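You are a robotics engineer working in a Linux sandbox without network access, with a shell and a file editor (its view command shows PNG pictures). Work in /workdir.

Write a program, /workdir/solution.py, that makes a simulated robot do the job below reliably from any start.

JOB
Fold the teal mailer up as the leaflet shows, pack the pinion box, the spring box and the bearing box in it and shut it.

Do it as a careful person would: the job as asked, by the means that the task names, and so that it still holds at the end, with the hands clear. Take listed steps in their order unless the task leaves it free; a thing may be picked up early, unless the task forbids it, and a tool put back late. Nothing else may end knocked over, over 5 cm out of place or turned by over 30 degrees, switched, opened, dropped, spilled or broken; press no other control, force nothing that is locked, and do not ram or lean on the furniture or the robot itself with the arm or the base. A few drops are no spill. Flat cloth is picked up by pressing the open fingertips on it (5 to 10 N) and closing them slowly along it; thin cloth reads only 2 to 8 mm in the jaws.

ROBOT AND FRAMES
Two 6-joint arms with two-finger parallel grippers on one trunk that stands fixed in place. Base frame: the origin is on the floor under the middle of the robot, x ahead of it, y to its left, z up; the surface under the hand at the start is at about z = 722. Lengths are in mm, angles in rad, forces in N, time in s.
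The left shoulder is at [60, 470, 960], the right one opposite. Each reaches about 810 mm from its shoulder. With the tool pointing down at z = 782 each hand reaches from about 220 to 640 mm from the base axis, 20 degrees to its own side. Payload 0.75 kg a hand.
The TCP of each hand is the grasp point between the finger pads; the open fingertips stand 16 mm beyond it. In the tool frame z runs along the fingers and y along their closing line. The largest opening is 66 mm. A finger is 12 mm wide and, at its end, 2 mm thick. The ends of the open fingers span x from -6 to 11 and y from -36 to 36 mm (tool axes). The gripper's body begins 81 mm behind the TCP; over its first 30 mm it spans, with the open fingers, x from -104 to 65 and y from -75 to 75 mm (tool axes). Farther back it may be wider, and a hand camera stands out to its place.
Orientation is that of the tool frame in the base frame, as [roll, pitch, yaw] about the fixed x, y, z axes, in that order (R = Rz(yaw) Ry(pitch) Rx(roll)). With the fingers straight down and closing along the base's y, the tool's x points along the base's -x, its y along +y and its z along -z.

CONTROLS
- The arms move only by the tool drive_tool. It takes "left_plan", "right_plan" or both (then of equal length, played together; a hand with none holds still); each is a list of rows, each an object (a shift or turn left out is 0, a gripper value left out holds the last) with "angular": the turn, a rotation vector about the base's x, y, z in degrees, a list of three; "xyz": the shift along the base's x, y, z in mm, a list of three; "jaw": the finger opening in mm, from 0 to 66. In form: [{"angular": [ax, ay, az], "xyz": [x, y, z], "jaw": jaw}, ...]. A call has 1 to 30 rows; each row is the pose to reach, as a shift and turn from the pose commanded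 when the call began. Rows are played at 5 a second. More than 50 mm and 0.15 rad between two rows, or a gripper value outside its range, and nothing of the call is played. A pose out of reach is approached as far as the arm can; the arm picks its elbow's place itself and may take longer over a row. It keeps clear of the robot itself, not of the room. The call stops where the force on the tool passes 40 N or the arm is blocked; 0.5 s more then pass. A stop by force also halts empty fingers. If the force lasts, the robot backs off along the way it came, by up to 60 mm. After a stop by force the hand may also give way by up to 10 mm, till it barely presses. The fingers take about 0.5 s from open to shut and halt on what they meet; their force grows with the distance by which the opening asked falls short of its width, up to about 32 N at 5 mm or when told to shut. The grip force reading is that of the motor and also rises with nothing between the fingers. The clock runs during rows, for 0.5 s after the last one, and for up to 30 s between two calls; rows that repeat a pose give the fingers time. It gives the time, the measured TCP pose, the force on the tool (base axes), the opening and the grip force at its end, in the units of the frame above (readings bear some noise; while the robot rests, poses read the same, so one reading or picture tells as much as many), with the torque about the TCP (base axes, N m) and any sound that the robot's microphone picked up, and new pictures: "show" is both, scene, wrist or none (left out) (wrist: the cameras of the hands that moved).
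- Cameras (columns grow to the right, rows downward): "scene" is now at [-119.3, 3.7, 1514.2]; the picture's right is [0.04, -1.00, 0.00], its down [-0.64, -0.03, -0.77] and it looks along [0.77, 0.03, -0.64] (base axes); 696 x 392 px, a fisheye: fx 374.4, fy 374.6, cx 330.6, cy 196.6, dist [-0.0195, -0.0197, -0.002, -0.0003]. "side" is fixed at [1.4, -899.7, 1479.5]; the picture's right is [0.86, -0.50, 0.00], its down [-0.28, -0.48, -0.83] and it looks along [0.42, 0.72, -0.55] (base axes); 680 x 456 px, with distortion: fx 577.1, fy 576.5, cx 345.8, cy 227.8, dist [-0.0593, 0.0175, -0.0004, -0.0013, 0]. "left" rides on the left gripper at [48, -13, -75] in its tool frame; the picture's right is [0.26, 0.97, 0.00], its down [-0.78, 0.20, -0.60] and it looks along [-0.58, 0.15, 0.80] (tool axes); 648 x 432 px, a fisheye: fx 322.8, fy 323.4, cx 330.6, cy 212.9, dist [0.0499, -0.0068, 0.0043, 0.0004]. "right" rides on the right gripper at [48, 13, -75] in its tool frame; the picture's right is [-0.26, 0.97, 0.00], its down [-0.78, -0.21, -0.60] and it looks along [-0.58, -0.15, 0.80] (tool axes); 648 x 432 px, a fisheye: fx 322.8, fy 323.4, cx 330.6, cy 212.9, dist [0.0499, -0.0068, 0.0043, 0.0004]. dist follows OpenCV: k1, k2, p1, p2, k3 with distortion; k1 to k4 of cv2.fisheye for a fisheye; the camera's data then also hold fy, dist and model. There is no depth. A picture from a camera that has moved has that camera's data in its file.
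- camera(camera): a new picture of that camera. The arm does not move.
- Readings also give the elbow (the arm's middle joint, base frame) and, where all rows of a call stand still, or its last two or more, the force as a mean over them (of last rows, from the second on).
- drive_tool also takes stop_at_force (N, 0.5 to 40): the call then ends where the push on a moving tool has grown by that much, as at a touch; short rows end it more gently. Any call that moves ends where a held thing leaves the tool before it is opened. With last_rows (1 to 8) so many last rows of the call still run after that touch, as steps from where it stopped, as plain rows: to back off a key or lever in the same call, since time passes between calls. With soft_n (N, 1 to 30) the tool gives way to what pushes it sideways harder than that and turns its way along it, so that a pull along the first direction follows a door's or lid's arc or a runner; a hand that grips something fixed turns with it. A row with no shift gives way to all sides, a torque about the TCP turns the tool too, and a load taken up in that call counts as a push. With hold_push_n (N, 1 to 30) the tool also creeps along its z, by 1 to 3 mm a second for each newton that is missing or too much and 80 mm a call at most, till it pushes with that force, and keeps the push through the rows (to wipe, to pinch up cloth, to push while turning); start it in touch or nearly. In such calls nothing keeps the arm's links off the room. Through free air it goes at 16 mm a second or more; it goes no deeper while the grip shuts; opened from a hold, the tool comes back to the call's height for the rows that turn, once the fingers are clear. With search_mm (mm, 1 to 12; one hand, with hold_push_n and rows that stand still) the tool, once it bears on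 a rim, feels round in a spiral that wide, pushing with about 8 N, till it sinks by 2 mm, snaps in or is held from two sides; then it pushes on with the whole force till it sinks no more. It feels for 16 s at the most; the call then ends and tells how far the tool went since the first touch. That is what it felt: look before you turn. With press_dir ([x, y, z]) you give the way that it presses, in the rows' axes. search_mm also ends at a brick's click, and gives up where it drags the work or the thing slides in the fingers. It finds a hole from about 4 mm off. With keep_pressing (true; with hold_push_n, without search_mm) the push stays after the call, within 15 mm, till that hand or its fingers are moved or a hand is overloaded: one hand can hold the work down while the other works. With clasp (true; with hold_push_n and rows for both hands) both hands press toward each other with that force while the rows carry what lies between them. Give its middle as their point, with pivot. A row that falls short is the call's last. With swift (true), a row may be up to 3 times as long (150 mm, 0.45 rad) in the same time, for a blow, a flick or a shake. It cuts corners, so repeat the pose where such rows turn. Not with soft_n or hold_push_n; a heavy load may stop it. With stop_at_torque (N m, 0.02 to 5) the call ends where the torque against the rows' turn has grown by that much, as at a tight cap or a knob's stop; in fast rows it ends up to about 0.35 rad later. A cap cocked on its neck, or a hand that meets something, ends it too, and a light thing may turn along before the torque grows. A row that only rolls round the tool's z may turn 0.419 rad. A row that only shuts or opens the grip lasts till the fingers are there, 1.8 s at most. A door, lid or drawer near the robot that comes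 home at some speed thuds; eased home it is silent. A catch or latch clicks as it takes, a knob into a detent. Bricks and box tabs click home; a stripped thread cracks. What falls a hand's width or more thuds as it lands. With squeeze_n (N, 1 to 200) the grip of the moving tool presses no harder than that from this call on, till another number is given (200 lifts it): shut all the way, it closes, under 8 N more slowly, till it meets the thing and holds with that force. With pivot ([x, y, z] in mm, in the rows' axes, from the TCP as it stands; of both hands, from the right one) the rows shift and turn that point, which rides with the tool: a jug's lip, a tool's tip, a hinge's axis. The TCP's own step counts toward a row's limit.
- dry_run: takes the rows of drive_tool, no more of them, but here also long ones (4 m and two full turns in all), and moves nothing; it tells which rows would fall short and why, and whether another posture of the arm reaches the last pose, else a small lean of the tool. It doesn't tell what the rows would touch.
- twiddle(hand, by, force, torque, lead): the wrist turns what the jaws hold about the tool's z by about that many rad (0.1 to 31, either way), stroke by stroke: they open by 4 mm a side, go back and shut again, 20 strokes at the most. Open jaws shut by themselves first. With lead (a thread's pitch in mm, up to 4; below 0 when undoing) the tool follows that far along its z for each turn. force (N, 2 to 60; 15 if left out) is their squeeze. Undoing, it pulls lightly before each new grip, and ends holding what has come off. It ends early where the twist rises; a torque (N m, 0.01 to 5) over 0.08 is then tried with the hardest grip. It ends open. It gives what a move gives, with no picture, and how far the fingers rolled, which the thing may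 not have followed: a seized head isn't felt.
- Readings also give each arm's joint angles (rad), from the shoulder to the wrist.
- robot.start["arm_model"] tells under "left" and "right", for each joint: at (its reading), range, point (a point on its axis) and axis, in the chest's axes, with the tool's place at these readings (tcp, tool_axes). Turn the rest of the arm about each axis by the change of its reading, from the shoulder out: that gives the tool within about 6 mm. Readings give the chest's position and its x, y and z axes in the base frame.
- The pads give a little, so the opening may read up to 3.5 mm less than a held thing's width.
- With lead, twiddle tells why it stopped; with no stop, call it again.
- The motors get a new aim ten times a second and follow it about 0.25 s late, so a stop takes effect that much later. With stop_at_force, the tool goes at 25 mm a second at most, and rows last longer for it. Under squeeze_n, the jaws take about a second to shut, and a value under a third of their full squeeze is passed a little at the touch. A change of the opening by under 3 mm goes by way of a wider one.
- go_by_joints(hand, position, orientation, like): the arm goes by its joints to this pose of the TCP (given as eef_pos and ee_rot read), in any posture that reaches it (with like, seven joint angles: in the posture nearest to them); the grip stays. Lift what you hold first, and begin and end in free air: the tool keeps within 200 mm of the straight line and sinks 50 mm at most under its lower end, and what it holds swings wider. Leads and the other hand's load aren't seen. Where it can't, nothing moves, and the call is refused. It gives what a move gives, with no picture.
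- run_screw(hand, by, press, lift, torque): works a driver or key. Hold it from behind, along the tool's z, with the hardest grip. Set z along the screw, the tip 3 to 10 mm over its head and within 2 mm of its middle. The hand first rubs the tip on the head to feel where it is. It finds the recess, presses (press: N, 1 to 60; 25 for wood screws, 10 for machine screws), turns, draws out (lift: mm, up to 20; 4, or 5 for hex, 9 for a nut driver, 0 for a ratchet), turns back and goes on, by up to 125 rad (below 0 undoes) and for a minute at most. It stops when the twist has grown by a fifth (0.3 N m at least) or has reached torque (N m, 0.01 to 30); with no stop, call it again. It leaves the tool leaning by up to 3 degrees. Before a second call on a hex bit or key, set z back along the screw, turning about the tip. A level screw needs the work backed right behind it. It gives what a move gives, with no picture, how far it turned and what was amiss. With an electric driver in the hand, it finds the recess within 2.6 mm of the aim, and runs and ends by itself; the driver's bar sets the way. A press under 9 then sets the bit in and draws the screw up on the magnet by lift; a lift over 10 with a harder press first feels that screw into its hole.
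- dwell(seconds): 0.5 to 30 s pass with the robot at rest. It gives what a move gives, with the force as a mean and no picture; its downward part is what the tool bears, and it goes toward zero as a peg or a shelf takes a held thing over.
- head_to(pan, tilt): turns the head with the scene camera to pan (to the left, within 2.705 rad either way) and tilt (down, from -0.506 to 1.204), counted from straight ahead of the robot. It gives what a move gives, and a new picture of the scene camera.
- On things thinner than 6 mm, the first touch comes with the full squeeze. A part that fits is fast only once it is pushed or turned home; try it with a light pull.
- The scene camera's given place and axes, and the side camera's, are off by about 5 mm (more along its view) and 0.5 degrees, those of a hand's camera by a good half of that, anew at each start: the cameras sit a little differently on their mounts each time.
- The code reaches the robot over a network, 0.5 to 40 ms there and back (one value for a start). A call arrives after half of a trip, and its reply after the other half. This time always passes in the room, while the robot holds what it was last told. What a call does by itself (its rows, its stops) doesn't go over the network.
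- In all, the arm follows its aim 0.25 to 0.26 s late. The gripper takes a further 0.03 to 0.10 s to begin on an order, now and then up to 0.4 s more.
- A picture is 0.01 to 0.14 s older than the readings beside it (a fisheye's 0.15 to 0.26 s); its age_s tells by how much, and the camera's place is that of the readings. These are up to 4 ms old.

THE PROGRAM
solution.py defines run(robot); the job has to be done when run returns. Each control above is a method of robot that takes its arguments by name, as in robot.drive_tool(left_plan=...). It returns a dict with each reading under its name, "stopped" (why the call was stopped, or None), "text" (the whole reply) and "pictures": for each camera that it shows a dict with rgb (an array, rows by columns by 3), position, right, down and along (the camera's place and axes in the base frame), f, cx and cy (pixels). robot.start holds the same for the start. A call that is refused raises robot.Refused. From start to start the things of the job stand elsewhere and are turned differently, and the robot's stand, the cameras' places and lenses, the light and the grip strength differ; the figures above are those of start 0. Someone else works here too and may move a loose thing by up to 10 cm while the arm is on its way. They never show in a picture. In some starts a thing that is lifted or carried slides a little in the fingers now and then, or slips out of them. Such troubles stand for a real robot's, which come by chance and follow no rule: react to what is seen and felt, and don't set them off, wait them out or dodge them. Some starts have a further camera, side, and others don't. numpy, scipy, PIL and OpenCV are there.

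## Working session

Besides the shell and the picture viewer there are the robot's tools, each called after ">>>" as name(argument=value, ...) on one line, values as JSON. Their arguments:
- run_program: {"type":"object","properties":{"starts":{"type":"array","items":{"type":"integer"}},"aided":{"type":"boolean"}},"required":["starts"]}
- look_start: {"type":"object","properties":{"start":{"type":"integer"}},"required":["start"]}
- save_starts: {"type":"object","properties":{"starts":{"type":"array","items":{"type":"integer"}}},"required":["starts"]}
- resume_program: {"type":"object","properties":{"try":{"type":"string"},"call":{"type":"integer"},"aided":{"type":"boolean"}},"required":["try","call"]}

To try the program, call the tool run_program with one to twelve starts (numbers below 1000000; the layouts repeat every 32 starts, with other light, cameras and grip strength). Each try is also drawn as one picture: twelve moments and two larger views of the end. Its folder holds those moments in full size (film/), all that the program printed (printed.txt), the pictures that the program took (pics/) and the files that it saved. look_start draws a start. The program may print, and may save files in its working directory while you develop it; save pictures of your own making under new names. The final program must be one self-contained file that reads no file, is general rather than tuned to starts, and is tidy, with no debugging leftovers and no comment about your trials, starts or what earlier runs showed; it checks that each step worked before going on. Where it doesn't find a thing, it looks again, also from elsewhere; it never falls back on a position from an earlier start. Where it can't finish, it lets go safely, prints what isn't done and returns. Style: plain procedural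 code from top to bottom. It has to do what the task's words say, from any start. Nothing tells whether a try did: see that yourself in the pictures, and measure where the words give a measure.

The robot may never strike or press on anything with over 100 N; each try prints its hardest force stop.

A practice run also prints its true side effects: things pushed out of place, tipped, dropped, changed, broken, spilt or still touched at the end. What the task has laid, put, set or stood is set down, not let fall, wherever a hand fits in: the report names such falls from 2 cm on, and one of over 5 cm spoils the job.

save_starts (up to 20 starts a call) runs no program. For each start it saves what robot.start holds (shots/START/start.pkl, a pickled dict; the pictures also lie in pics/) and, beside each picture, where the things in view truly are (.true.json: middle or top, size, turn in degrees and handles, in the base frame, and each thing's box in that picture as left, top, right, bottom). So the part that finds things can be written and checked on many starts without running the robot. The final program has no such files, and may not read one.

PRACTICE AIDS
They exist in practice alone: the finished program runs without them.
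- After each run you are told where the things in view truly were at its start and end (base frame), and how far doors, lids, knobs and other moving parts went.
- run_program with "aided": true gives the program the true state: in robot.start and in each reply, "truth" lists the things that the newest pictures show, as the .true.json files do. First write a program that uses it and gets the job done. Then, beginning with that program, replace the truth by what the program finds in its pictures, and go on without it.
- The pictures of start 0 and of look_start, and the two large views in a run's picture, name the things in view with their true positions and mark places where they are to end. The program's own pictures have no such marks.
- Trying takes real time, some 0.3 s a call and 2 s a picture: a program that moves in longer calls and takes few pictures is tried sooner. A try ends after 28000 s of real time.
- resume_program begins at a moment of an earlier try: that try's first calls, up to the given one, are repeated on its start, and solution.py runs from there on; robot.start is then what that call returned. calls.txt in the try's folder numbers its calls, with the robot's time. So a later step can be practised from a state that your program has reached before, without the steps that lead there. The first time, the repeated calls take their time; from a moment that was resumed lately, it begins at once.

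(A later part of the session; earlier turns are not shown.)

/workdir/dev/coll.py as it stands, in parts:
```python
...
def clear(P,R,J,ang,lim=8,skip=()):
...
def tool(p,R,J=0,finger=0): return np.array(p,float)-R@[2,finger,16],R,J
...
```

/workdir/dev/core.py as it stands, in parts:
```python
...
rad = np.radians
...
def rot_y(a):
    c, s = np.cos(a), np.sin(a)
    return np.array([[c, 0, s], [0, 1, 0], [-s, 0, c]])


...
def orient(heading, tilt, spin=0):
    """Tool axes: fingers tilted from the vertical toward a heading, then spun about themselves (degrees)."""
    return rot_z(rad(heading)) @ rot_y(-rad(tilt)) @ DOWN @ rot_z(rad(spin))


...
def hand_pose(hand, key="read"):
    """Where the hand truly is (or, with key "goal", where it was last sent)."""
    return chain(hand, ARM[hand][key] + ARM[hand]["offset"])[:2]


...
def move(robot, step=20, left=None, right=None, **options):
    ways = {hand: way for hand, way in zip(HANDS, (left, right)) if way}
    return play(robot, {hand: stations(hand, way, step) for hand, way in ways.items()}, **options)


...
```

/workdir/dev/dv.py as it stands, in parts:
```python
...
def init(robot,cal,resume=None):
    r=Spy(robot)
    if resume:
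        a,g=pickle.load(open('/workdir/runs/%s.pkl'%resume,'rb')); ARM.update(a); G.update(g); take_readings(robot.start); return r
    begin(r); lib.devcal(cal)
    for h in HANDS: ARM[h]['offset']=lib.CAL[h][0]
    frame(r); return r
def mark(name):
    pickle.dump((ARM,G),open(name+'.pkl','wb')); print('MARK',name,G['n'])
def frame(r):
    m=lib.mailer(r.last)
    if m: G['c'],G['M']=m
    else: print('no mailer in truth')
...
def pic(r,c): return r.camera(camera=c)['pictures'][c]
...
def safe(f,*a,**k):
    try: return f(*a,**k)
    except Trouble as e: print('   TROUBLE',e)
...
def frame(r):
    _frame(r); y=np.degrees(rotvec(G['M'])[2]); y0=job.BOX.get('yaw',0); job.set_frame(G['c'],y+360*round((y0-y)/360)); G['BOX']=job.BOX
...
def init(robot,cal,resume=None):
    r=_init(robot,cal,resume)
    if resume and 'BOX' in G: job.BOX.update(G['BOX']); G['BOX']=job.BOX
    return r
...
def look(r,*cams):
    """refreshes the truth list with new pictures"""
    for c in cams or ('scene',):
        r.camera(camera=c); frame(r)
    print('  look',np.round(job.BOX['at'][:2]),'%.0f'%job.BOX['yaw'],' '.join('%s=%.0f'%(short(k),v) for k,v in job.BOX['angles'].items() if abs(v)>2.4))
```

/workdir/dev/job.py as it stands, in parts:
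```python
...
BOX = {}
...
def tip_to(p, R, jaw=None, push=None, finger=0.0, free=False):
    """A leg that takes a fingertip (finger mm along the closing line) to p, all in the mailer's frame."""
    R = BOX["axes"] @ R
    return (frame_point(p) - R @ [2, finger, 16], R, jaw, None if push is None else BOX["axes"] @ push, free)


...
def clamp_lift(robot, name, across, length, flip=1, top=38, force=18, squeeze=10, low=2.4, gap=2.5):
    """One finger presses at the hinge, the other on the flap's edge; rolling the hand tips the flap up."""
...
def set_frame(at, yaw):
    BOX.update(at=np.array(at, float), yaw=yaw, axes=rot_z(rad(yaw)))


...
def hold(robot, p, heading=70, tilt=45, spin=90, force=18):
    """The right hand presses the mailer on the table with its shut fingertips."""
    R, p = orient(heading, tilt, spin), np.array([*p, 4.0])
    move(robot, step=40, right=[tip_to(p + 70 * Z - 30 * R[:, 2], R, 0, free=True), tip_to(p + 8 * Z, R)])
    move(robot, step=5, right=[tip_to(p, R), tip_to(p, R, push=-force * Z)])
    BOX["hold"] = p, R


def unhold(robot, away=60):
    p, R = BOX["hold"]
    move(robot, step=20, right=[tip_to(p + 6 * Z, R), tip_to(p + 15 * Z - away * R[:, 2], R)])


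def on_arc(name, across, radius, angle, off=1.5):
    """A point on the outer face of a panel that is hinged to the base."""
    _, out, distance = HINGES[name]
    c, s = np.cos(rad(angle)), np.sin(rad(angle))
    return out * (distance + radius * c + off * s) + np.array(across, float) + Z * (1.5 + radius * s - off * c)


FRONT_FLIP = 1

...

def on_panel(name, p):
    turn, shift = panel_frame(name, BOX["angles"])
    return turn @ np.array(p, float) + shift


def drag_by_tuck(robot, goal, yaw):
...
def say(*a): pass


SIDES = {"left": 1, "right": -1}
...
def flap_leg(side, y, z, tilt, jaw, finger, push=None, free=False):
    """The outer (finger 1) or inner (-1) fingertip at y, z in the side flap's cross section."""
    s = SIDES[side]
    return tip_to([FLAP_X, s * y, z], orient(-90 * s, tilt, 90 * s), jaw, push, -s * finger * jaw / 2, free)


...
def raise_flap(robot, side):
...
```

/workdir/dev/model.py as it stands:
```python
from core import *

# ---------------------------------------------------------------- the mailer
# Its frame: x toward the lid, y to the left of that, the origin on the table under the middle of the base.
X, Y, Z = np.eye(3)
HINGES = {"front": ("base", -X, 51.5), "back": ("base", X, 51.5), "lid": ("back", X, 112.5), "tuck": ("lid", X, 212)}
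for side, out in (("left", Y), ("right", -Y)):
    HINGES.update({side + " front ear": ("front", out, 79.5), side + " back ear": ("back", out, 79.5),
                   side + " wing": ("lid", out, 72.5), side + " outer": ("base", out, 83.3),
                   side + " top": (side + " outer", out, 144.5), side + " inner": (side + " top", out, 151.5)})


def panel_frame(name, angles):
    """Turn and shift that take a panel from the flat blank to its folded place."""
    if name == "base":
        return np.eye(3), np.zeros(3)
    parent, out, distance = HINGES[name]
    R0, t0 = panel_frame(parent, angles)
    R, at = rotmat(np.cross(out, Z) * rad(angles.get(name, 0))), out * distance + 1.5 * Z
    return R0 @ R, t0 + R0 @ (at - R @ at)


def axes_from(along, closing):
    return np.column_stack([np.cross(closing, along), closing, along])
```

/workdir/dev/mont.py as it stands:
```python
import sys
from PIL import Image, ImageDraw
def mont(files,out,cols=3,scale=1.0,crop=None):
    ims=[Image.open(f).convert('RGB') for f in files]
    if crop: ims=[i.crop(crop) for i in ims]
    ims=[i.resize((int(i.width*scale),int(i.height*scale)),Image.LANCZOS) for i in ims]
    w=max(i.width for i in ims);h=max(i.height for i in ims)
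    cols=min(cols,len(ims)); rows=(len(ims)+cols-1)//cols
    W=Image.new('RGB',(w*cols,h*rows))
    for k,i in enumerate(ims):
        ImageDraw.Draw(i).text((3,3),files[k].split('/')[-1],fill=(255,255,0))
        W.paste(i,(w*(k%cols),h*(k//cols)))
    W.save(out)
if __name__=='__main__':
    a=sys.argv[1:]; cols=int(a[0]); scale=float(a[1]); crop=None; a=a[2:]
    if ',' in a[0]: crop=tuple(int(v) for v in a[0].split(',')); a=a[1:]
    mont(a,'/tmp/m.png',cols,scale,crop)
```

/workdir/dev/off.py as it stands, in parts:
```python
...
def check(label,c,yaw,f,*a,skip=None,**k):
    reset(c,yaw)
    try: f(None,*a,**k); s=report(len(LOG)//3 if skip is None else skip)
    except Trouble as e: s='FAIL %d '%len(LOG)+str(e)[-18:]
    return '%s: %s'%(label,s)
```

>>> resume_program(try="033_start7", call=85, aided=true)

```text
start 7: the program ran to its end; ended at 198 s after 18 calls; force stops 0; side effects: mailer is still touched; mailer right dust is still touched; picture: runs/034_start7/film.png
truly, at the start (base frame, mm): teal mailer middle [361.0, 133.0, 723.0], turned -87.0 degrees; pinion box middle [329.0, -163.0, 734.0], turned -90.0 degrees; teal mailer inside top [365.0, 134.0, 725.0], turned -87.0 degrees; spring box middle [409.0, -164.0, 734.0], turned -90.0 degrees; bearing box middle [487.0, -165.0, 734.0], turned -90.0 degrees; order tray middle [409.0, -164.0, 728.0], turned -90.0 degrees; teal mailer right inner wall middle [372.0, -47.0, 723.0], turned to -0.0 degrees (shut 90.0, open 0.0); green club t-shirt middle [417.0, -344.0, 748.0], its own corners (two of the hem, then the upper outer ends) [[523.0, -395.0, 724.0], [429.0, -300.0, 724.0], [426.0, -331.0, 728.0], [461.0, -433.0, 723.0]], the middle of its top edge [351.0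, -328.0, 726.0], 22% lying open; teal mailer right wall top middle [370.0, -14.0, 723.0], turned to -0.0 degrees (shut 90.0, open 0.0); teal mailer right outer wall middle [368.0, 20.0, 723.0], turned to -0.0 degrees (shut 90.0, open 0.0); teal mailer front wall middle [280.0, 129.0, 723.0], turned to 0.0 degrees (shut 90.0, open 0.0); teal mailer right back ear middle [448.0, 36.0, 723.0], turned to 0.0 degrees (shut 90.0, open 0.0); teal mailer right front ear middle [287.0, 27.0, 723.0], turned to -0.0 degrees (shut 90.0, open 0.0); teal mailer left front ear middle [275.0, 231.0, 723.0], turned to -0.0 degrees (shut 90.0, open 0.0); teal mailer back wall middle [443.0, 138.0, 723.0], turned to -0.0 degrees (shut 90.0, open 0.0); teal mailer left outer wall middle [355.0, 247.0, 723.0], turned to -0.0 degrees (shut 90.0, open 0.0)
truly, at the end (base frame, mm): teal mailer middle [401.0, 137.0, 723.0], turned -93.0 degrees; pinion box middle [329.0, -163.0, 734.0], turned -90.0 degrees; teal mailer inside top [405.0, 137.0, 725.0], turned -93.0 degrees; spring box middle [409.0, -164.0, 734.0], turned -90.0 degrees; bearing box middle [487.0, -165.0, 734.0], turned -90.0 degrees; teal mailer left inner wall middle [406.0, 239.0, 796.0], turned to 70.4 degrees (shut 90.0, open 0.0); teal mailer right back ear middle [458.0, 31.0, 751.0], turned to -1.4 degrees (shut 90.0, open 0.0); teal mailer back wall middle [463.0, 134.0, 752.0], turned to 70.0 degrees (shut 90.0, open 0.0); teal mailer right outer wall middle [395.0, 23.0, 724.0], turned to 0.1 degrees (shut 90.0, open 0.0); teal mailer left wall top middle [407.0, 260.0, 774.0], turned to 18.5 degrees (shut 90.0, open 0.0); teal mailer left front ear middle [364.0, 223.0, 759.0], turned to 80.3 degrees (shut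 90.0, open 0.0); teal mailer left outer wall middle [406.0, 240.0, 747.0], turned to 50.2 degrees (shut 90.0, open 0.0); teal mailer left back ear middle [446.0, 220.0, 758.0], turned to 77.3 degrees (shut 90.0, open 0.0); teal mailer left lid wing middle [489.0, 227.0, 830.0], turned to 1.2 degrees (shut 90.0, open 0.0); teal mailer right wall top middle [393.0, -11.0, 724.0], turned to 0.4 degrees (shut 90.0, open 0.0); teal mailer right front ear middle [333.0, 38.0, 750.0], turned to -0.8 degrees (shut 90.0, open 0.0)
truly, parts that move: teal mailer right inner wall turns from 90 (shut) to 0 (open) degrees: -0 at the start, -0 to -0 on the way, -0 at the end; teal mailer right wall top turns from 90 (shut) to 0 (open) degrees: -0 at the start, -0 to 0.5 on the way, 0.4 at the end; teal mailer right outer wall turns from 90 (shut) to 0 (open) degrees: -0 at the start, -0 to 0.1 on the way, 0.1 at the end; teal mailer front wall turns from 90 (shut) to 0 (open) degrees: 0 at the start, 0 to 78 on the way, 68.1 at the end; teal mailer right back ear turns from 90 (shut) to 0 (open) degrees: 0 at the start, -1.5 to 0 on the way, -1.4 at the end; teal mailer right front ear turns from 90 (shut) to 0 (open) degrees: -0 at the start, -0.8 to -0 on the way, -0.8 at the end; teal mailer left front ear turns from 90 (shut) to 0 (open) degrees: -0 at the start, -0.8 to 151.9 on the way, 80.3 at the end; teal mailer back wall turns from 90 (shut) to 0 (open) degrees: -0 at the start, -0 to 74.7 on the way, 70 at the end
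upright [-12.5 112.4 104.1] F [-7  5  2] j50 LIW=53 LWT=3 BW=71 LFE=80 LOW=66 LBE=80 box(0,0,0) 
die [-10.7  70.8  58.2] F [ 1 -2  5] j60 LIW=97 LWT=11 LOW=81 LFE=86 BW=71 LBE=86 FW=68 box(0,0,0) 
down [-9.3 70.5 33.7] F [-5  5  8] j29 LIW=128 LWT=18 LOW=90 LFE=90 LBE=90 BW=70 FW=68 box(0,0,0) 
near [-9.4 74.7 33.1] F [ 7 -6 -4] j20 LIW=125 LWT=33 LOW=90 LFE=90 LBE=90 BW=70 FW=68 box(0,0,0) 
pinched [-9.4 74.8 33.4] F [ 8 -8 -5] j20 LIW=123 LWT=35 LOW=90 LFE=90 LBE=90 BW=70 FW=68 box(0,0,0) 
dragged [-9.2 75.  32.6] F [ 0 -1 17] j20 LIW=123 LWT=36 LOW=90 LFE=90 LBE=90 BW=70 FW=68 box(0,0,0) 
dragged [-8.3 74.9 29. ] F [-3  0 20] j20 LIW=122 LOW=90 LWT=38 LFE=90 LBE=90 BW=70 FW=68 box(0,0,0) 
dragged [-7.2 74.9 23.9] F [-5  1 20] j20 LIW=122 LOW=90 LWT=41 LFE=90 LBE=90 BW=70 FW=68 box(0,0,0) 
  look [401. 137.] -3 LBE=90 front=68 LO=90 LT=41 back=70 LI=122 RW=-9 lid=7 LFE=90
MARK d 98
  look [401. 137.] -3 LBE=77 front=68 LO=50 LT=18 back=70 LI=70 RW=-9 lid=7 LFE=80
```

```bash
cd /workdir; ls runs/034_start7/pics/*.png; python3 dev/mont.py 3 0.9 runs/034_start7/pics/*.png
```

```text
runs/034_start7/pics/113_scene.png
runs/034_start7/pics/126_side.png
runs/034_start7/pics/127_left.png
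runs/034_start7/pics/128_right.png
runs/034_start7/pics/130_side.png
runs/034_start7/pics/131_scene.png
runs/034_start7/pics/132_left.png
runs/034_start7/pics/133_right.png
```

View /tmp/m.png

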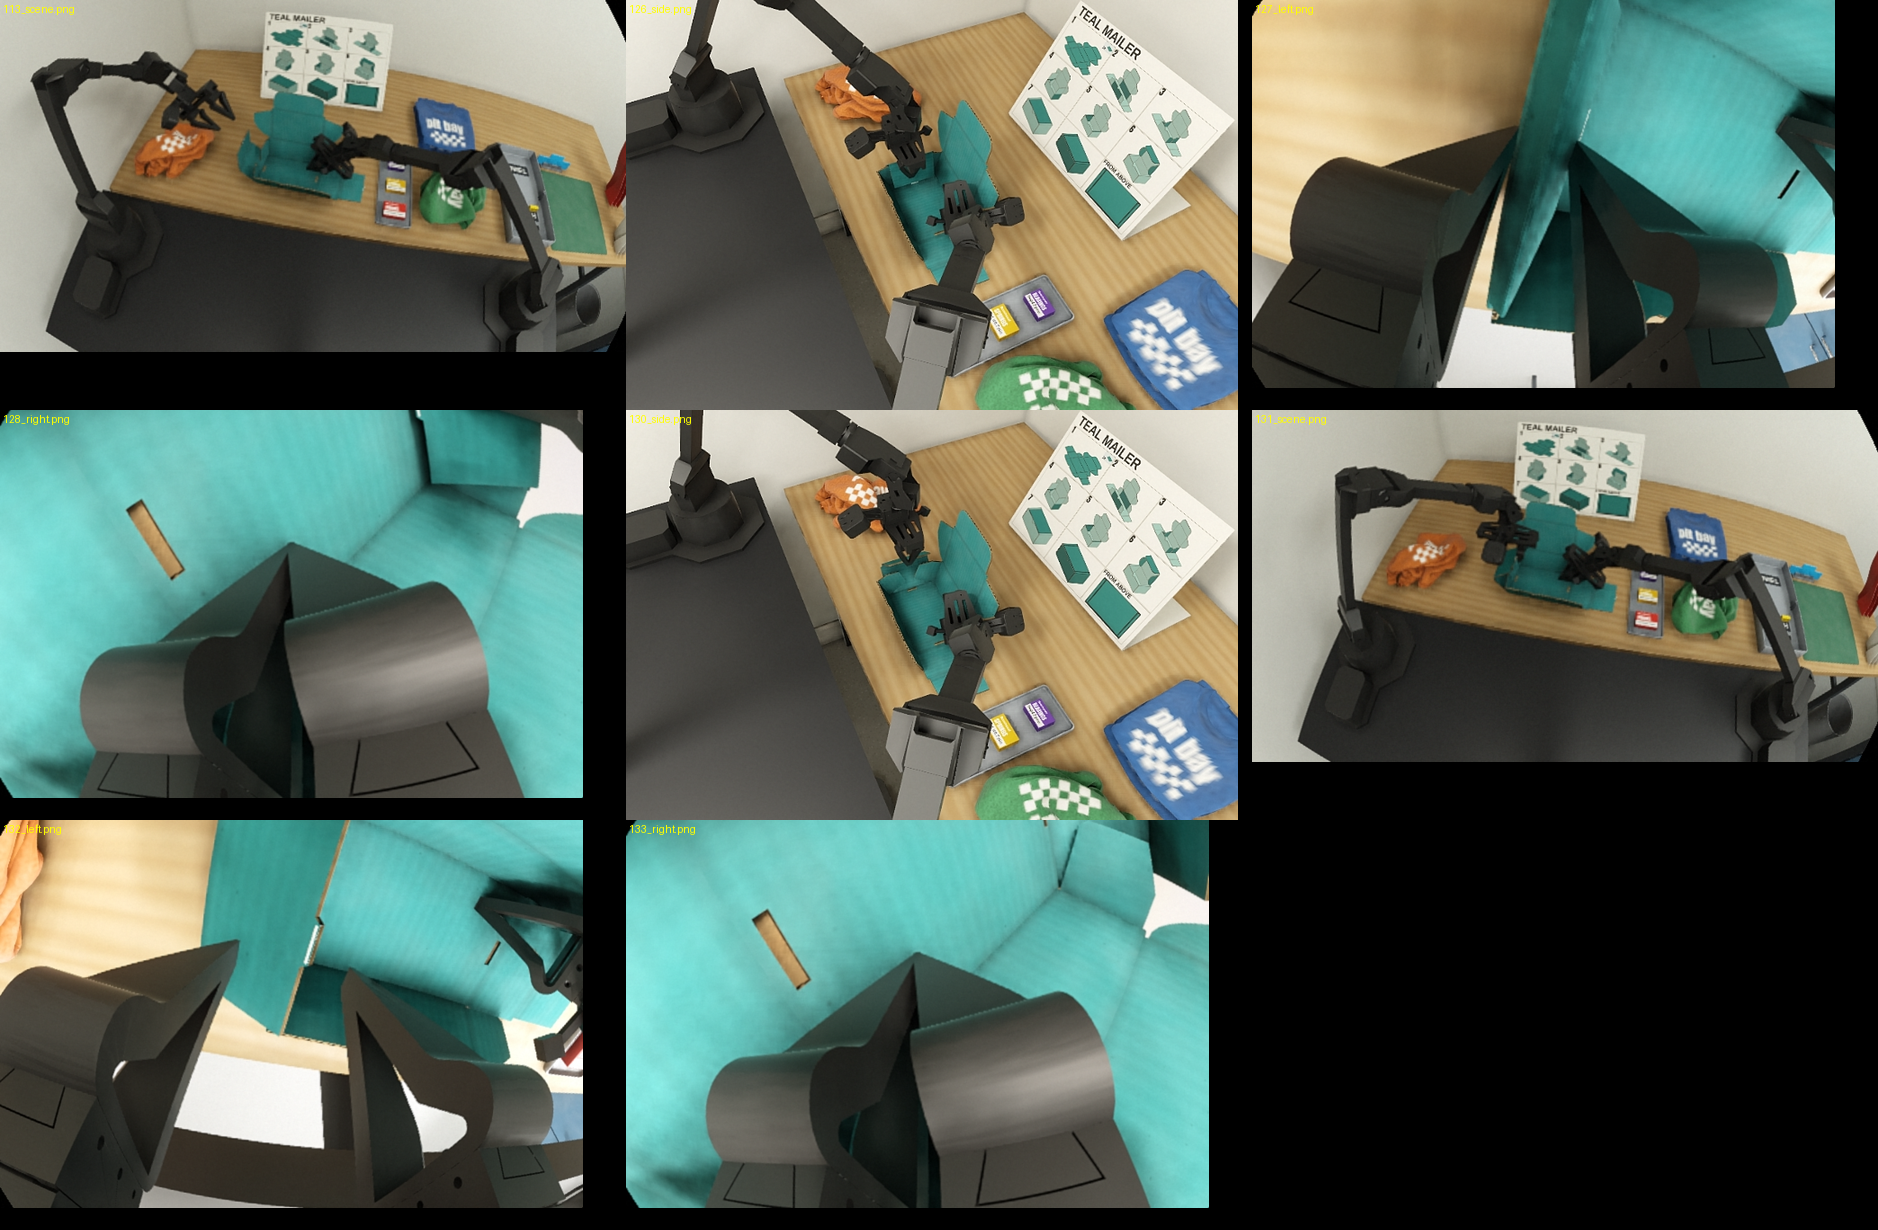

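```bash
cd /workdir
cat >> dev/job.py <<'EOF'


def square_wall(robot, side, wall, top=93):
    s, e = SIDES[side], 1 if wall == "back" else -1
    R = orient(s * (-115 if wall == "back" else -80), 45, s * 90)
    leg = lambda angle, away=0, free=False: tip_to(on_arc(wall, s * 55 * Y, 40, angle, 7) - away * R[:, 2], R, 0, free=free)
    move(robot, step=40, left=[leg(45, 130, True), leg(45)])
    move(robot, step=8, left=[leg(a) for a in (60, 75, top)])
    say(robot, 'squared', 'left')
    move(robot, step=15, left=[leg(a) for a in (75, 60, 45)] + [leg(45, 130)])
    say(robot, 'off', 'left')
EOF
cat > solution.py <<'EOF'
import sys; sys.path.insert(0,'/workdir/dev')
from dv import *
from job import *
from dv import say
def run(robot):
    r=init(robot,7,'033_start7/b'); h='left'
    square_wall(r,'left','back'); square_wall(r,'left','front'); look(r,'side'); mark('a')
    raise_flap(r,'left'); look(r,'side','scene'); mark('c')
    safe(roll_flap,r,'left'); mark('d')
    move(r,step=3,left=[flap_leg('left',80,12,0,0,0)]*3,squeeze_n=200); say(r,'hard',h)
    safe(move,r,step=3,left=[flap_leg('left',80,0,0,0,0)]); say(r,'hard',h)
    look(r,'side','left')
EOF
```

```text
(no output)
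```

>>> resume_program(try="033_start7", call=78, aided=true)

```text
start 7: the program ran to its end; ended at 212 s after 23 calls; force stops 1, the hardest at 40 N; side effects: mailer is still touched; mailer left side is still touched; mailer left inner is still touched; mailer right dust is still touched; picture: runs/035_start7/film.png
truly, at the start (base frame, mm): teal mailer middle [361.0, 133.0, 723.0], turned -87.0 degrees; pinion box middle [329.0, -163.0, 734.0], turned -90.0 degrees; teal mailer inside top [365.0, 134.0, 725.0], turned -87.0 degrees; spring box middle [409.0, -164.0, 734.0], turned -90.0 degrees; bearing box middle [487.0, -165.0, 734.0], turned -90.0 degrees; order tray middle [409.0, -164.0, 728.0], turned -90.0 degrees; teal mailer right inner wall middle [372.0, -47.0, 723.0], turned to -0.0 degrees (shut 90.0, open 0.0); green club t-shirt middle [417.0, -344.0, 748.0], its own corners (two of the hem, then the upper outer ends) [[523.0, -395.0, 724.0], [429.0, -300.0, 724.0], [426.0, -331.0, 728.0], [461.0, -433.0, 723.0]], the middle of its top edge [351.0, -328.0, 726.0], 22% lying open; teal mailer right wall top middle [370.0, -14.0, 723.0], turned to -0.0 degrees (shut 90.0, open 0.0); teal mailer right outer wall middle [368.0, 20.0, 723.0], turned to -0.0 degrees (shut 90.0, open 0.0); teal mailer front wall middle [280.0, 129.0, 723.0], turned to 0.0 degrees (shut 90.0, open 0.0); teal mailer right back ear middle [448.0, 36.0, 723.0], turned to 0.0 degrees (shut 90.0, open 0.0); teal mailer right front ear middle [287.0, 27.0, 723.0], turned to -0.0 degrees (shut 90.0, open 0.0); teal mailer left front ear middle [275.0, 231.0, 723.0], turned to -0.0 degrees (shut 90.0, open 0.0); teal mailer back wall middle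 [443.0, 138.0, 723.0], turned to -0.0 degrees (shut 90.0, open 0.0); teal mailer left outer wall middle [355.0, 247.0, 723.0], turned to -0.0 degrees (shut 90.0, open 0.0)
truly, at the end (base frame, mm): teal mailer middle [405.0, 133.0, 723.0], turned -90.0 degrees; pinion box middle [329.0, -163.0, 734.0], turned -90.0 degrees; teal mailer inside top [409.0, 133.0, 725.0], turned -90.0 degrees; spring box middle [409.0, -164.0, 734.0], turned -90.0 degrees; bearing box middle [487.0, -165.0, 734.0], turned -90.0 degrees; teal mailer left inner wall middle [404.0, 205.0, 760.0], turned to 122.7 degrees (shut 90.0, open 0.0); teal mailer left outer wall middle [404.0, 216.0, 754.0], turned to 90.3 degrees (shut 90.0, open 0.0); teal mailer left wall top middle [404.0, 214.0, 787.0], turned to 44.9 degrees (shut 90.0, open 0.0); teal mailer left front ear middle [367.0, 213.0, 757.0], turned to 89.9 degrees (shut 90.0, open 0.0); teal mailer left back ear middle [445.0, 213.0, 759.0], turned to 89.8 degrees (shut 90.0, open 0.0); teal mailer right back ear middle [467.0, 31.0, 751.0], turned to -1.4 degrees (shut 90.0, open 0.0); teal mailer back wall middle [467.0, 133.0, 752.0], turned to 69.8 degrees (shut 90.0, open 0.0); teal mailer right outer wall middle [405.0, 19.0, 724.0], turned to 0.2 degrees (shut 90.0, open 0.0); teal mailer front wall middle [346.0, 133.0, 753.0], turned to 75.6 degrees (shut 90.0, open 0.0); teal mailer right wall top middle [405.0, -15.0, 724.0], turned to 0.4 degrees (shut 90.0, open 0.0); teal mailer right front ear middle [346.0, 31.0, 752.0], turned to -0.8 degrees (shut 90.0, open 0.0)
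truly, parts that move: teal mailer right inner wall turns from 90 (shut) to 0 (open) degrees: -0 at the start, -0 to -0 on the way, -0 at the end; teal mailer right wall top turns from 90 (shut) to 0 (open) degrees: -0 at the start, -0 to 0.5 on the way, 0.4 at the end; teal mailer right outer wall turns from 90 (shut) to 0 (open) degrees: -0 at the start, -0 to 0.2 on the way, 0.2 at the end; teal mailer front wall turns from 90 (shut) to 0 (open) degrees: 0 at the start, 0 to 92.8 on the way, 75.6 at the end; teal mailer right back ear turns from 90 (shut) to 0 (open) degrees: 0 at the start, -1.5 to 0 on the way, -1.4 at the end; teal mailer right front ear turns from 90 (shut) to 0 (open) degrees: -0 at the start, -0.8 to -0 on the way, -0.8 at the end; teal mailer left front ear turns from 90 (shut) to 0 (open) degrees: -0 at the start, -0.8 to 151.9 on the way, 89.9 at the end; teal mailer back wall turns from 90 (shut) to 0 (open) degrees: -0 at the start, -0 to 84.9 on the way, 69.8 at the end
squared [59.5 58.2 41.9] F [15 -2 -7] j0 LBE=77 BW=85 LLW=6 lid=8 FW=68 RLW=-12 box(-4,-1,3) 
off [121.5 136.6 115.6] F [-2  0 -4] j0 BW=74 FW=68 RLW=-11 lid=7 LBE=77 box(-4,-1,3) 
squared [-66.9  53.8  41. ] F [-11   2   0] j0 LFE=80 BW=73 FW=93 LBE=77 RLW=-11 box(-4,-1,3) 
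off [-102.9  144.5  116.6] F [ 7 -2 -5] j0 BW=73 FW=78 RLW=-11 lid=7 LFE=80 LBE=77 box(-3,-1,3) 
  look [398. 136.] 0 LBE=77 front=78 back=73 LI=16 RW=-11 lid=7 LFE=80
MARK a 85
scooped [-11.9 165.3  63. ] F [ 7  1 -8] j66 LIW=23 BW=73 LWT=4 LOW=10 LFE=80 FW=78 LBE=77 box(0,0,0) 
raised [-11.3  64.9 134.7] F [-7  4  2] j66 LIW=33 BW=71 LWT=9 FW=77 LFE=84 RLW=-11 box(0,0,0) 
curled [-11.8  10.2  83. ] F [-5  4  5] j66 LIW=91 BW=70 LWT=14 FW=76 LFE=93 LOW=91 LBE=92 lid=7 box(0,0,0) 
left flap [-12.4 160.7 181.6] F [-2  0 -6] j66 BW=70 FW=76 RLW=-11 lid=7 LIW=44 LBE=77 box(0,0,0) 
  look [398. 136.] 0 LBE=77 front=76 back=70 LI=44 RW=-11 lid=7 LFE=80
MARK c 92
upright [-13.3 113.1 104.6] F [-7  6  1] j50 LIW=51 LWT=4 BW=70 LFE=82 LOW=67 LBE=80 box(0,0,0) 
die [-11.4  70.9  59.5] F [ 2 -1  5] j60 LIW=95 LWT=11 LFE=87 LOW=82 BW=70 LBE=86 FW=75 box(0,0,0) 
   TROUBLE stopped in row 6 (left hand): the held thing left the tool; the commanded pose is now the measured one
MARK d 97
hard [-4.8 74.1 31.2] F [-7  3 26] j16 LIW=123 LOW=90 LWT=42 LFE=90 LBE=90 BW=70 FW=75 box(6,-3,0) 
   TROUBLE stopped in row 4 (left hand): the force on the tool passed its limit at 40 N (the readings are from after the stop); the commanded pose is now the measured one
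hard [-4.4 74.4 30.9] F [ 3 -1  2] j15 LIW=123 LOW=90 LWT=45 LFE=90 LBE=90 BW=70 FW=76 box(7,-3,0) 
  look [405. 133.] 0 LBE=90 front=76 LO=90 LT=45 back=70 LI=123 RW=-11 lid=7 LFE=90
```

```bash
cd /workdir; cat > solution.py <<'EOF'
import sys; sys.path.insert(0,'/workdir/dev')
from dv import *
from job import *
from dv import say
def run(robot):
    r=init(robot,7,'032_start7/d'); h='left'
    hold(r,(28,-35),85,45,90,22); frame(r); pic(r,'side')
    leg = front_leg
    move(r, step=40, left=[leg(10, None, 4, 50, True), leg(10, None, 4, 4)])
    move(r, step=8, left=[leg(10, None, 4)] + [leg(a) for a in (12, 17, 24, 32, 45, 60, 75, 95)])
    move(r, step=12, left=[leg(a) for a in (120, 135, 143)]); say(r,'143',h); mark('a')
    def rest(t):
        move(r, step=15, left=[leg(a) for a in (120, 95, 75, 60)]); say(r,'rest '+t,h)
        move(r, step=15, left=[leg(a) for a in (75,95,120,135,143)])
    rest('0')
    for f in (8,16,26):
        n=np.array([0.5,0,-0.87])
        safe(move,r, step=6, left=[leg(147,n*f/2),leg(150,n*f),leg(150,n*f)]); say(r,'f%d'%f,h)
        if f==26: pic(r,'side'); pic(r,'right'); pic(r,'left')
        rest('')
    safe(move,r, step=6, left=[leg(147,n*f/2),leg(150,n*f),leg(150,n*f)]); r.dwell(seconds=30); say(r,'dwell',h)
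    rest('dwell')
EOF
```

```text
(no output)
```

>>> resume_program(try="032_start7", call=45, aided=true)

```text
start 7: the program ran to its end; ended at 158 s after 24 calls; force stops 0; side effects: mailer is still touched; mailer front is still touched; mailer right dust is still touched; picture: runs/036_start7/film.png
truly, at the start (base frame, mm): teal mailer middle [361.0, 133.0, 723.0], turned -87.0 degrees; pinion box middle [329.0, -163.0, 734.0], turned -90.0 degrees; teal mailer inside top [365.0, 134.0, 725.0], turned -87.0 degrees; spring box middle [409.0, -164.0, 734.0], turned -90.0 degrees; bearing box middle [487.0, -165.0, 734.0], turned -90.0 degrees; order tray middle [409.0, -164.0, 728.0], turned -90.0 degrees; teal mailer right inner wall middle [372.0, -47.0, 723.0], turned to -0.0 degrees (shut 90.0, open 0.0); green club t-shirt middle [417.0, -344.0, 748.0], its own corners (two of the hem, then the upper outer ends) [[523.0, -395.0, 724.0], [429.0, -300.0, 724.0], [426.0, -331.0, 728.0], [461.0, -433.0, 723.0]], the middle of its top edge [351.0, -328.0, 726.0], 22% lying open; teal mailer right wall top middle [370.0, -14.0, 723.0], turned to -0.0 degrees (shut 90.0, open 0.0); teal mailer right outer wall middle [368.0, 20.0, 723.0], turned to -0.0 degrees (shut 90.0, open 0.0); teal mailer front wall middle [280.0, 129.0, 723.0], turned to 0.0 degrees (shut 90.0, open 0.0); teal mailer right back ear middle [448.0, 36.0, 723.0], turned to 0.0 degrees (shut 90.0, open 0.0); teal mailer right front ear middle [287.0, 27.0, 723.0], turned to -0.0 degrees (shut 90.0, open 0.0); teal mailer left front ear middle [275.0, 231.0, 723.0], turned to -0.0 degrees (shut 90.0, open 0.0); teal mailer back wall middle [443.0, 138.0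, 723.0], turned to -0.0 degrees (shut 90.0, open 0.0); teal mailer left outer wall middle [355.0, 247.0, 723.0], turned to -0.0 degrees (shut 90.0, open 0.0)
truly, at the end (base frame, mm): teal mailer middle [403.0, 137.0, 723.0], turned -94.0 degrees; pinion box middle [329.0, -163.0, 734.0], turned -90.0 degrees; teal mailer inside top [407.0, 137.0, 725.0], turned -94.0 degrees; spring box middle [409.0, -164.0, 734.0], turned -90.0 degrees; bearing box middle [487.0, -165.0, 734.0], turned -90.0 degrees; teal mailer front wall middle [375.0, 140.0, 743.0], turned to 139.3 degrees (shut 90.0, open 0.0); teal mailer right back ear middle [457.0, 31.0, 751.0], turned to -1.2 degrees (shut 90.0, open 0.0); teal mailer back wall middle [464.0, 133.0, 753.0], turned to 71.3 degrees (shut 90.0, open 0.0); teal mailer right outer wall middle [395.0, 24.0, 724.0], turned to 0.4 degrees (shut 90.0, open 0.0); teal mailer right front ear middle [357.0, 44.0, 754.0], turned to -40.7 degrees (shut 90.0, open 0.0); teal mailer left front ear middle [371.0, 237.0, 754.0], turned to -40.7 degrees (shut 90.0, open 0.0); teal mailer right wall top middle [392.0, -10.0, 724.0], turned to 0.4 degrees (shut 90.0, open 0.0); teal mailer lid middle [484.0, 131.0, 830.0], turned to 6.6 degrees (shut 90.0, open 0.0); teal mailer left back ear middle [468.0, 235.0, 752.0], turned to 8.6 degrees (shut 90.0, open 0.0); teal mailer left outer wall middle [411.0, 251.0, 724.0], turned to 0.5 degrees (shut 90.0, open 0.0); teal mailer right lid wing middle [481.0, 37.0, 829.0], turned to -9.5 degrees (shut 90.0, open 0.0)
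truly, parts that move: teal mailer right inner wall turns from 90 (shut) to 0 (open) degrees: -0 at the start, -0 to -0 on the way, -0 at the end; teal mailer right wall top turns from 90 (shut) to 0 (open) degrees: -0 at the start, -0 to 0.5 on the way, 0.4 at the end; teal mailer right outer wall turns from 90 (shut) to 0 (open) degrees: -0 at the start, -0 to 1.6 on the way, 0.4 at the end; teal mailer front wall turns from 90 (shut) to 0 (open) degrees: 0 at the start, 0 to 159 on the way, 139.3 at the end; teal mailer right back ear turns from 90 (shut) to 0 (open) degrees: 0 at the start, -1.3 to 0.4 on the way, -1.2 at the end; teal mailer right front ear turns from 90 (shut) to 0 (open) degrees: -0 at the start, -71.8 to 1.6 on the way, -40.7 at the end; teal mailer left front ear turns from 90 (shut) to 0 (open) degrees: -0 at the start, -71.8 to -0 on the way, -40.7 at the end; teal mailer back wall turns from 90 (shut) to 0 (open) degrees: -0 at the start, -0 to 135 on the way, 71.3 at the end
143 [-0.9 21.8 37.7] F [-10   6   8] j38 FW=138 BW=70 RFE=-7 LFE=-7 lid=7 LBE=8 RLW=-7 box(2,2,-1) 
MARK a 51
rest 0 [-48.5  24.8  45.3] F [ 0 -1  4] j66 FW=71 BW=70 RLW=-7 lid=7 box(2,2,-1) 
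f8 [ 2.7 20.8 34.5] F [-11   6  14] j38 FW=144 BW=70 RFE=-18 LFE=-18 lid=7 LBE=8 RLW=-7 box(3,2,-1) 
rest  [-48.9  24.   46.7] F [-1  0  2] j66 FW=78 BW=71 LFE=-5 RFE=-5 RLW=-9 lid=7 box(3,2,-1) 
f16 [ 4.3 22.2 32.8] F [-11   6  18] j38 FW=147 BW=71 RFE=-26 LFE=-26 LBE=9 lid=7 RLW=-10 box(3,2,-1) 
rest  [-47.9  24.1  46.1] F [ 1 -2  2] j66 FW=81 BW=71 LFE=-9 RFE=-9 RLW=-10 lid=7 box(3,2,-1) 
f26 [ 5.2 21.6 31.6] F [-10   3  23] j38 FW=149 BW=71 RFE=-32 LFE=-32 LBE=9 lid=7 RLW=-10 box(3,2,-1) 
rest  [-48.7  24.5  46. ] F [-1  1  3] j66 FW=84 BW=71 LFE=-16 RFE=-16 RLW=-10 lid=7 box(3,2,-1) 
dwell [ 6.  21.4 29.7] F [-10   2  19] j37 FW=159 BW=71 RFE=-72 LFE=-72 LBE=9 lid=7 RLW=-10 box(3,2,-1) 
rest dwell [-49.   24.7  45. ] F [0 1 2] j66 FW=95 BW=71 LFE=-41 RFE=-41 RLW=-10 lid=7 box(3,2,-1)
```

```bash
cd /workdir
python3 - <<'EOF'
s=open('dev/job.py').read()
i=s.index('FRONT_FLIP = 1'); j=s.index('def on_panel')
s=s[:i]+'''def tip_now(hand, finger=0.0):
    P, R = hand_pose(hand)
    return BOX["axes"].T @ (P + R @ [2, finger, 16] - BOX["at"])


def crease(robot, wall, leg, finger=0.0, radius=50, enough=157):
    """Presses an overfolded wall ever harder, till it is bent so far that it will stay upright."""
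    out, angle = HINGES[wall][1], 140
    for force in (10, 16, 21, 25, 28, 30, 30, 32, 32, 32, 32, 32):
        normal = out * np.sin(rad(angle + 5)) - Z * np.cos(rad(angle + 5))
        move(robot, step=5, left=[leg(angle, -force * (normal + Z) / np.linalg.norm(normal + Z))] * 6)
        p = tip_now("left", finger)
        angle = max(angle, np.degrees(np.arctan2(p[2] - 1.5, p @ out - 51.5)) + 3)
        say(robot, 'crease %d %.0f' % (force, angle), 'left')
        if angle >= enough:
            break
    return angle


def front_leg(angle, push=None, back=0.0, lift=0.0, free=False):
    """The near finger's pad at the front wall's upper edge; past the upright, its tip on the wall."""
    jaw, tilt = np.interp(angle, [60, 140], [66, 26]), np.interp(angle, [15, 90, 140], [3, 20, 33])
    p = on_arc("front", 24 * Y, 61, angle)
    if angle < 70:
        p = p + (rot_y(-rad(tilt)) @ Z) * -min(14, p[2] - 2.5)
    else:
        p = on_arc("front", 24 * Y, 49, angle)
    return tip_to(p - back * X + lift * Z, orient(0, tilt, 90), jaw, push, -jaw / 2, free)


def front_wall(robot):
    leg = front_leg
    move(robot, step=40, left=[leg(10, None, 4, 50, True), leg(10, None, 4, 4)])
    move(robot, step=8, left=[leg(10, None, 4)] + [leg(a) for a in (12, 17, 24, 32, 45, 60, 75, 95)])
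    say(robot, 'up', 'left')
    move(robot, step=12, left=[leg(a) for a in (120, 140)])
    angle = crease(robot, "front", leg, -13)
    move(robot, step=12, left=[leg(a) for a in (angle, 140, 120, 95, 75)] + [leg(75, None, 5, 70)])
    say(robot, 'back', 'left')


def back_leg(radius, angle, y=42, push=None, free=False):
    tilt = np.interp(angle, [10, 40, 120, 140], [45, 55, 55, 45])
    return tip_to(on_arc("back", y * Y, radius, angle), orient(-105, tilt, -90), 0, push, 0, free)


def back_wall(robot):
    leg = back_leg
    move(robot, step=40, left=[leg(190, 35, 105, free=True), leg(190, 7, 100), leg(182, 6, 55)])
    move(robot, step=22, left=[leg(r, a) for r, a in ((178, 20), (175, 35), (172, 50), (170, 65), (168, 80), (140, 95))])
    say(robot, 'up', 'left')
    move(robot, step=18, left=[leg(r, a, y) for r, a, y in ((100, 105, 36), (70, 112, 30), (50, 120, 25), (50, 140, 25))])
    say(robot, 'over', 'left')
    angle = crease(robot, "back", lambda angle, push: leg(50, angle, 25, push))
    move(robot, step=12, left=[leg(50, a, 25) for a in (angle, 140, 120, 100, 80, 60)] + [leg(130, 45, 60)])
    say(robot, 'back', 'left')


'''+s[j:]
open('dev/job.py','w').write(s)
EOF
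cat > /tmp/t.py <<'EOF'
import sys; sys.path.insert(0,'/workdir/dev')
from off import *; from coll import *; import job
from job import *
set_frame([0,0,0],0)
for r,a,y in ((168,80,42),(140,95,42),(100,105,36),(70,112,30),(50,120,25),(50,140,25),(50,158,25),(50,100,25),(50,80,25),(50,60,25),(130,45,60)):
    l=back_leg(r,a,y); A=dict(back=max(a,90) if r==50 or a==45 else a)
    if a>150: A.update({'left back ear':-70,'right back ear':-70})
    if a<=100 and r!=168 and r!=140: A.update({'left back ear':-41})
    print(r,a,fmt(clear(l[0],l[1],0,A,5)))
for a in (95,120,140,158):
    l=front_leg(a); A=dict(front=a,back=92,lid=5)
    print(a,fmt(clear(l[0],l[1],l[2],A,5)))
for p,hd in (((28,-35),85),((25,-50),85),((25,-55),80),((20,-55),80),((25,-60),85),((25,-65),85)):
    R=orient(hd,45,90); print(p,hd,[fmt(clear(*tool([*p,4],R),{'front':a,'back':92,'lid':0,'right back ear':-41,'right wing':-20},3,('base',))) for a in (120,140,158)])
job.crease=lambda *a,**k:158
for c in ((330,110),(330,210)): print(check('back',c,5,job.back_wall))
for c in ((385,110),(385,210)): print(check('front',c,-3,job.front_wall))
EOF
python3 /tmp/t.py
```

```text
168 80 fin-/tuck=-9 fin+/tuck=-7 tip+/tuck=-3 tip-/tuck=-3 tip+/lid=4
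140 95 fin-/tuck=-6 fin-/lid=-5 fin+/lid=-4 fin+/left wing=-4 tip-/lid=-3 tip+/lid=-3 fin+/tuck=1
100 105 tip-/lid=-3 tip+/lid=-3 fin+/left wing=-2 fin+/lid=-2 fin-/lid=-2 fin-/left wing=-1 cam/left wing=1
70 112 cam/left wing=-26 tip-/lid=-3 tip+/lid=-2 fin+/lid=-1 fin+/left wing=-1 fin-/lid=-0 fin-/left wing=3
50 120 cam/left wing=-20 tip-/back=-3 tip+/back=-2 fin+/back=-1 tip-/lid=0 fin+/lid=1 fin-/lid=1 fin-/back=1 fin+/left wing=1 fin+/left back ear=1 tip+/lid=2
50 140 tip+/back=-1 tip-/back=-1 fin+/back=1 tip-/lid=2 tip+/lid=3 fin+/lid=4 fin-/lid=4 cam/left wing=4 fin-/back=4
50 158 fin+/left back ear=-3 tip+/back=-1 tip-/back=-1 fin+/back=2 tip-/lid=4 tip+/lid=4
50 100 cam/left wing=-20 fin-/lid=-4 fin+/left wing=-4 fin-/left wing=-4 fin+/lid=-3 fin+/back=-3 fin-/back=-3 tip-/back=-3 tip+/back=-2 tip-/lid=-2 fin+/left back ear=-0 tip+/lid=2
50 80 cam/left wing=-17 fin-/lid=-5 fin-/left wing=-4 rail/tuck=-1 fin+/left wing=-1 rail/lid=-1 fin+/lid=-0 fin+/left back ear=0 body/left wing=1 rail/left wing=1 fin+/back=3 tip-/back=3 fin-/back=3 tip-/lid=4 tip+/back=4
50 60 cam/left wing=-24 fin+/left back ear=3
130 45 
95 tip-/front=1
120 tip-/front=1
140 tip-/front=0
158 tip-/front=-0
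(28, -35) 85 ['fin+/lid=-6 brk/right wing=-6 fin+/back=-6 fin+/right wing=-6 fin+/right back ear=-5 rail/lid=-5 rail/right wing=-3 fin-/back=-3 fin-/right back ear=-2 body/right wing=-0 cam/right front ear=1', 'fin+/lid=-6 brk/right wing=-6 fin+/back=-6 fin+/right wing=-6 fin+/right back ear=-5 rail/lid=-5 rail/right wing=-3 fin-/back=-3 fin-/right back ear=-2 body/right wing=-0 fin-/right front ear=3', 'fin+/lid=-6 brk/right wing=-6 fin+/back=-6 fin+/right wing=-6 fin+/right back ear=-5 rail/lid=-5 rail/right wing=-3 fin-/back=-3 fin-/front=-2 fin-/right back ear=-2 fin-/right front ear=-0 body/right wing=-0']
(25, -50) 85 ['fin+/back=-2 rail/lid=-2 rail/right wing=-1 fin+/right back ear=-1 fin+/right wing=-0 fin+/lid=0', 'fin+/back=-2 rail/lid=-2 rail/right wing=-1 fin+/right back ear=-1 fin+/right wing=-0 fin+/lid=0 fin-/right front ear=2', 'fin+/back=-2 rail/lid=-2 fin-/right front ear=-2 rail/right wing=-1 fin+/right back ear=-1 fin-/front=-0 fin+/right wing=-0 fin+/lid=0']
(25, -55) 80 ['rail/lid=-0 rail/right wing=0 fin+/back=2 fin+/right back ear=3', 'fin-/right front ear=-2 rail/lid=-0 rail/right wing=0 fin+/back=2 fin+/right back ear=3', 'fin-/right front ear=-3 fin-/front=-1 rail/lid=-0 rail/right wing=0 fin+/back=2 fin+/front=2 fin+/right back ear=3']
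(20, -55) 80 ['', 'fin-/right front ear=-6 fin+/front=-1 fin+/right front ear=-0 fin-/front=2', 'fin-/right front ear=-6 fin-/front=-5 fin+/front=-1']
(25, -60) 85 ['rail/right wing=-1 rail/lid=0 fin+/back=1 fin+/right back ear=2 fin+/right wing=3', 'rail/right wing=-1 rail/lid=0 fin+/back=1 fin+/right back ear=2 fin+/right wing=3', 'rail/right wing=-1 fin-/right front ear=-0 rail/lid=0 fin+/back=1 fin+/right back ear=2 fin-/front=3 fin+/right wing=3']
(25, -65) 85 ['rail/right wing=1', 'rail/right wing=1', 'rail/right wing=1 fin-/right front ear=1']
back: lim0.35 q5 0.72 tab35 deck103 dq0.09
back: lim0.36 q5 0.81 tab35 deck103 dq0.09
front: lim0.62 q5 0.52 tab66 deck43 dq0.15
front: lim0.76 q5 0.38 tab66 deck43 dq0.22
```

```bash
cd /workdir; python3 - <<'EOF'
s=open('dev/job.py').read()
i=s.index('def back_wall'); j=s.index('def on_panel')
s=s[:i]+'''def back_wall(robot):
    leg = back_leg
    move(robot, step=40, left=[leg(190, 35, 105, free=True), leg(190, 7, 100), leg(182, 6, 55)])
    move(robot, step=22, left=[leg(r, a) for r, a in ((178, 20), (175, 35), (172, 50), (170, 65), (168, 80), (165, 100), (150, 118))])
    say(robot, 'up', 'left')
    move(robot, step=15, left=[leg(r, a, y) for r, a, y in ((110, 128, 36), (75, 132, 30), (50, 134, 25), (50, 140, 25))])
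    say(robot, 'over', 'left')
    angle = crease(robot, "back", lambda angle, push: leg(50, angle, 25, push))
    move(robot, step=15, left=[leg(50, angle, 25), leg(50, 132, 25), leg(100, 125, 36), leg(150, 112), leg(165, 95), leg(168, 75), leg(200, 65, 110)])
    say(robot, 'back', 'left')


'''+s[j:]
open('dev/job.py','w').write(s)
EOF
cat > solution.py <<'EOF'
import sys; sys.path.insert(0,'/workdir/dev')
from dv import *
from job import *
from dv import say
def run(robot):
    r=init(robot,7,'032_start7/a'); h='left'
    BOX['hold']=(np.array([-33,-77,4.]),orient(70,47,0)); pic(r,'side')
    back_wall(r); pic(r,'side'); unhold(r); look(r,'side','scene'); mark('b')
    drag_by_tuck(r,(375,130),-3); say(r,'moved',h); frame(r); mark('c')
    move(r,step=40,left=[tip_to([-40,100,260],orient(0,0,90))])
    clamp_lift(r,'front',[0,30,0],61,top=35); say(r,'front',h); frame(r); mark('d')
    hold(r,(26,-52),85,45,90,22); look(r,'side')
    front_wall(r); look(r,'side'); mark('e')
EOF
```

```text
(no output)
```

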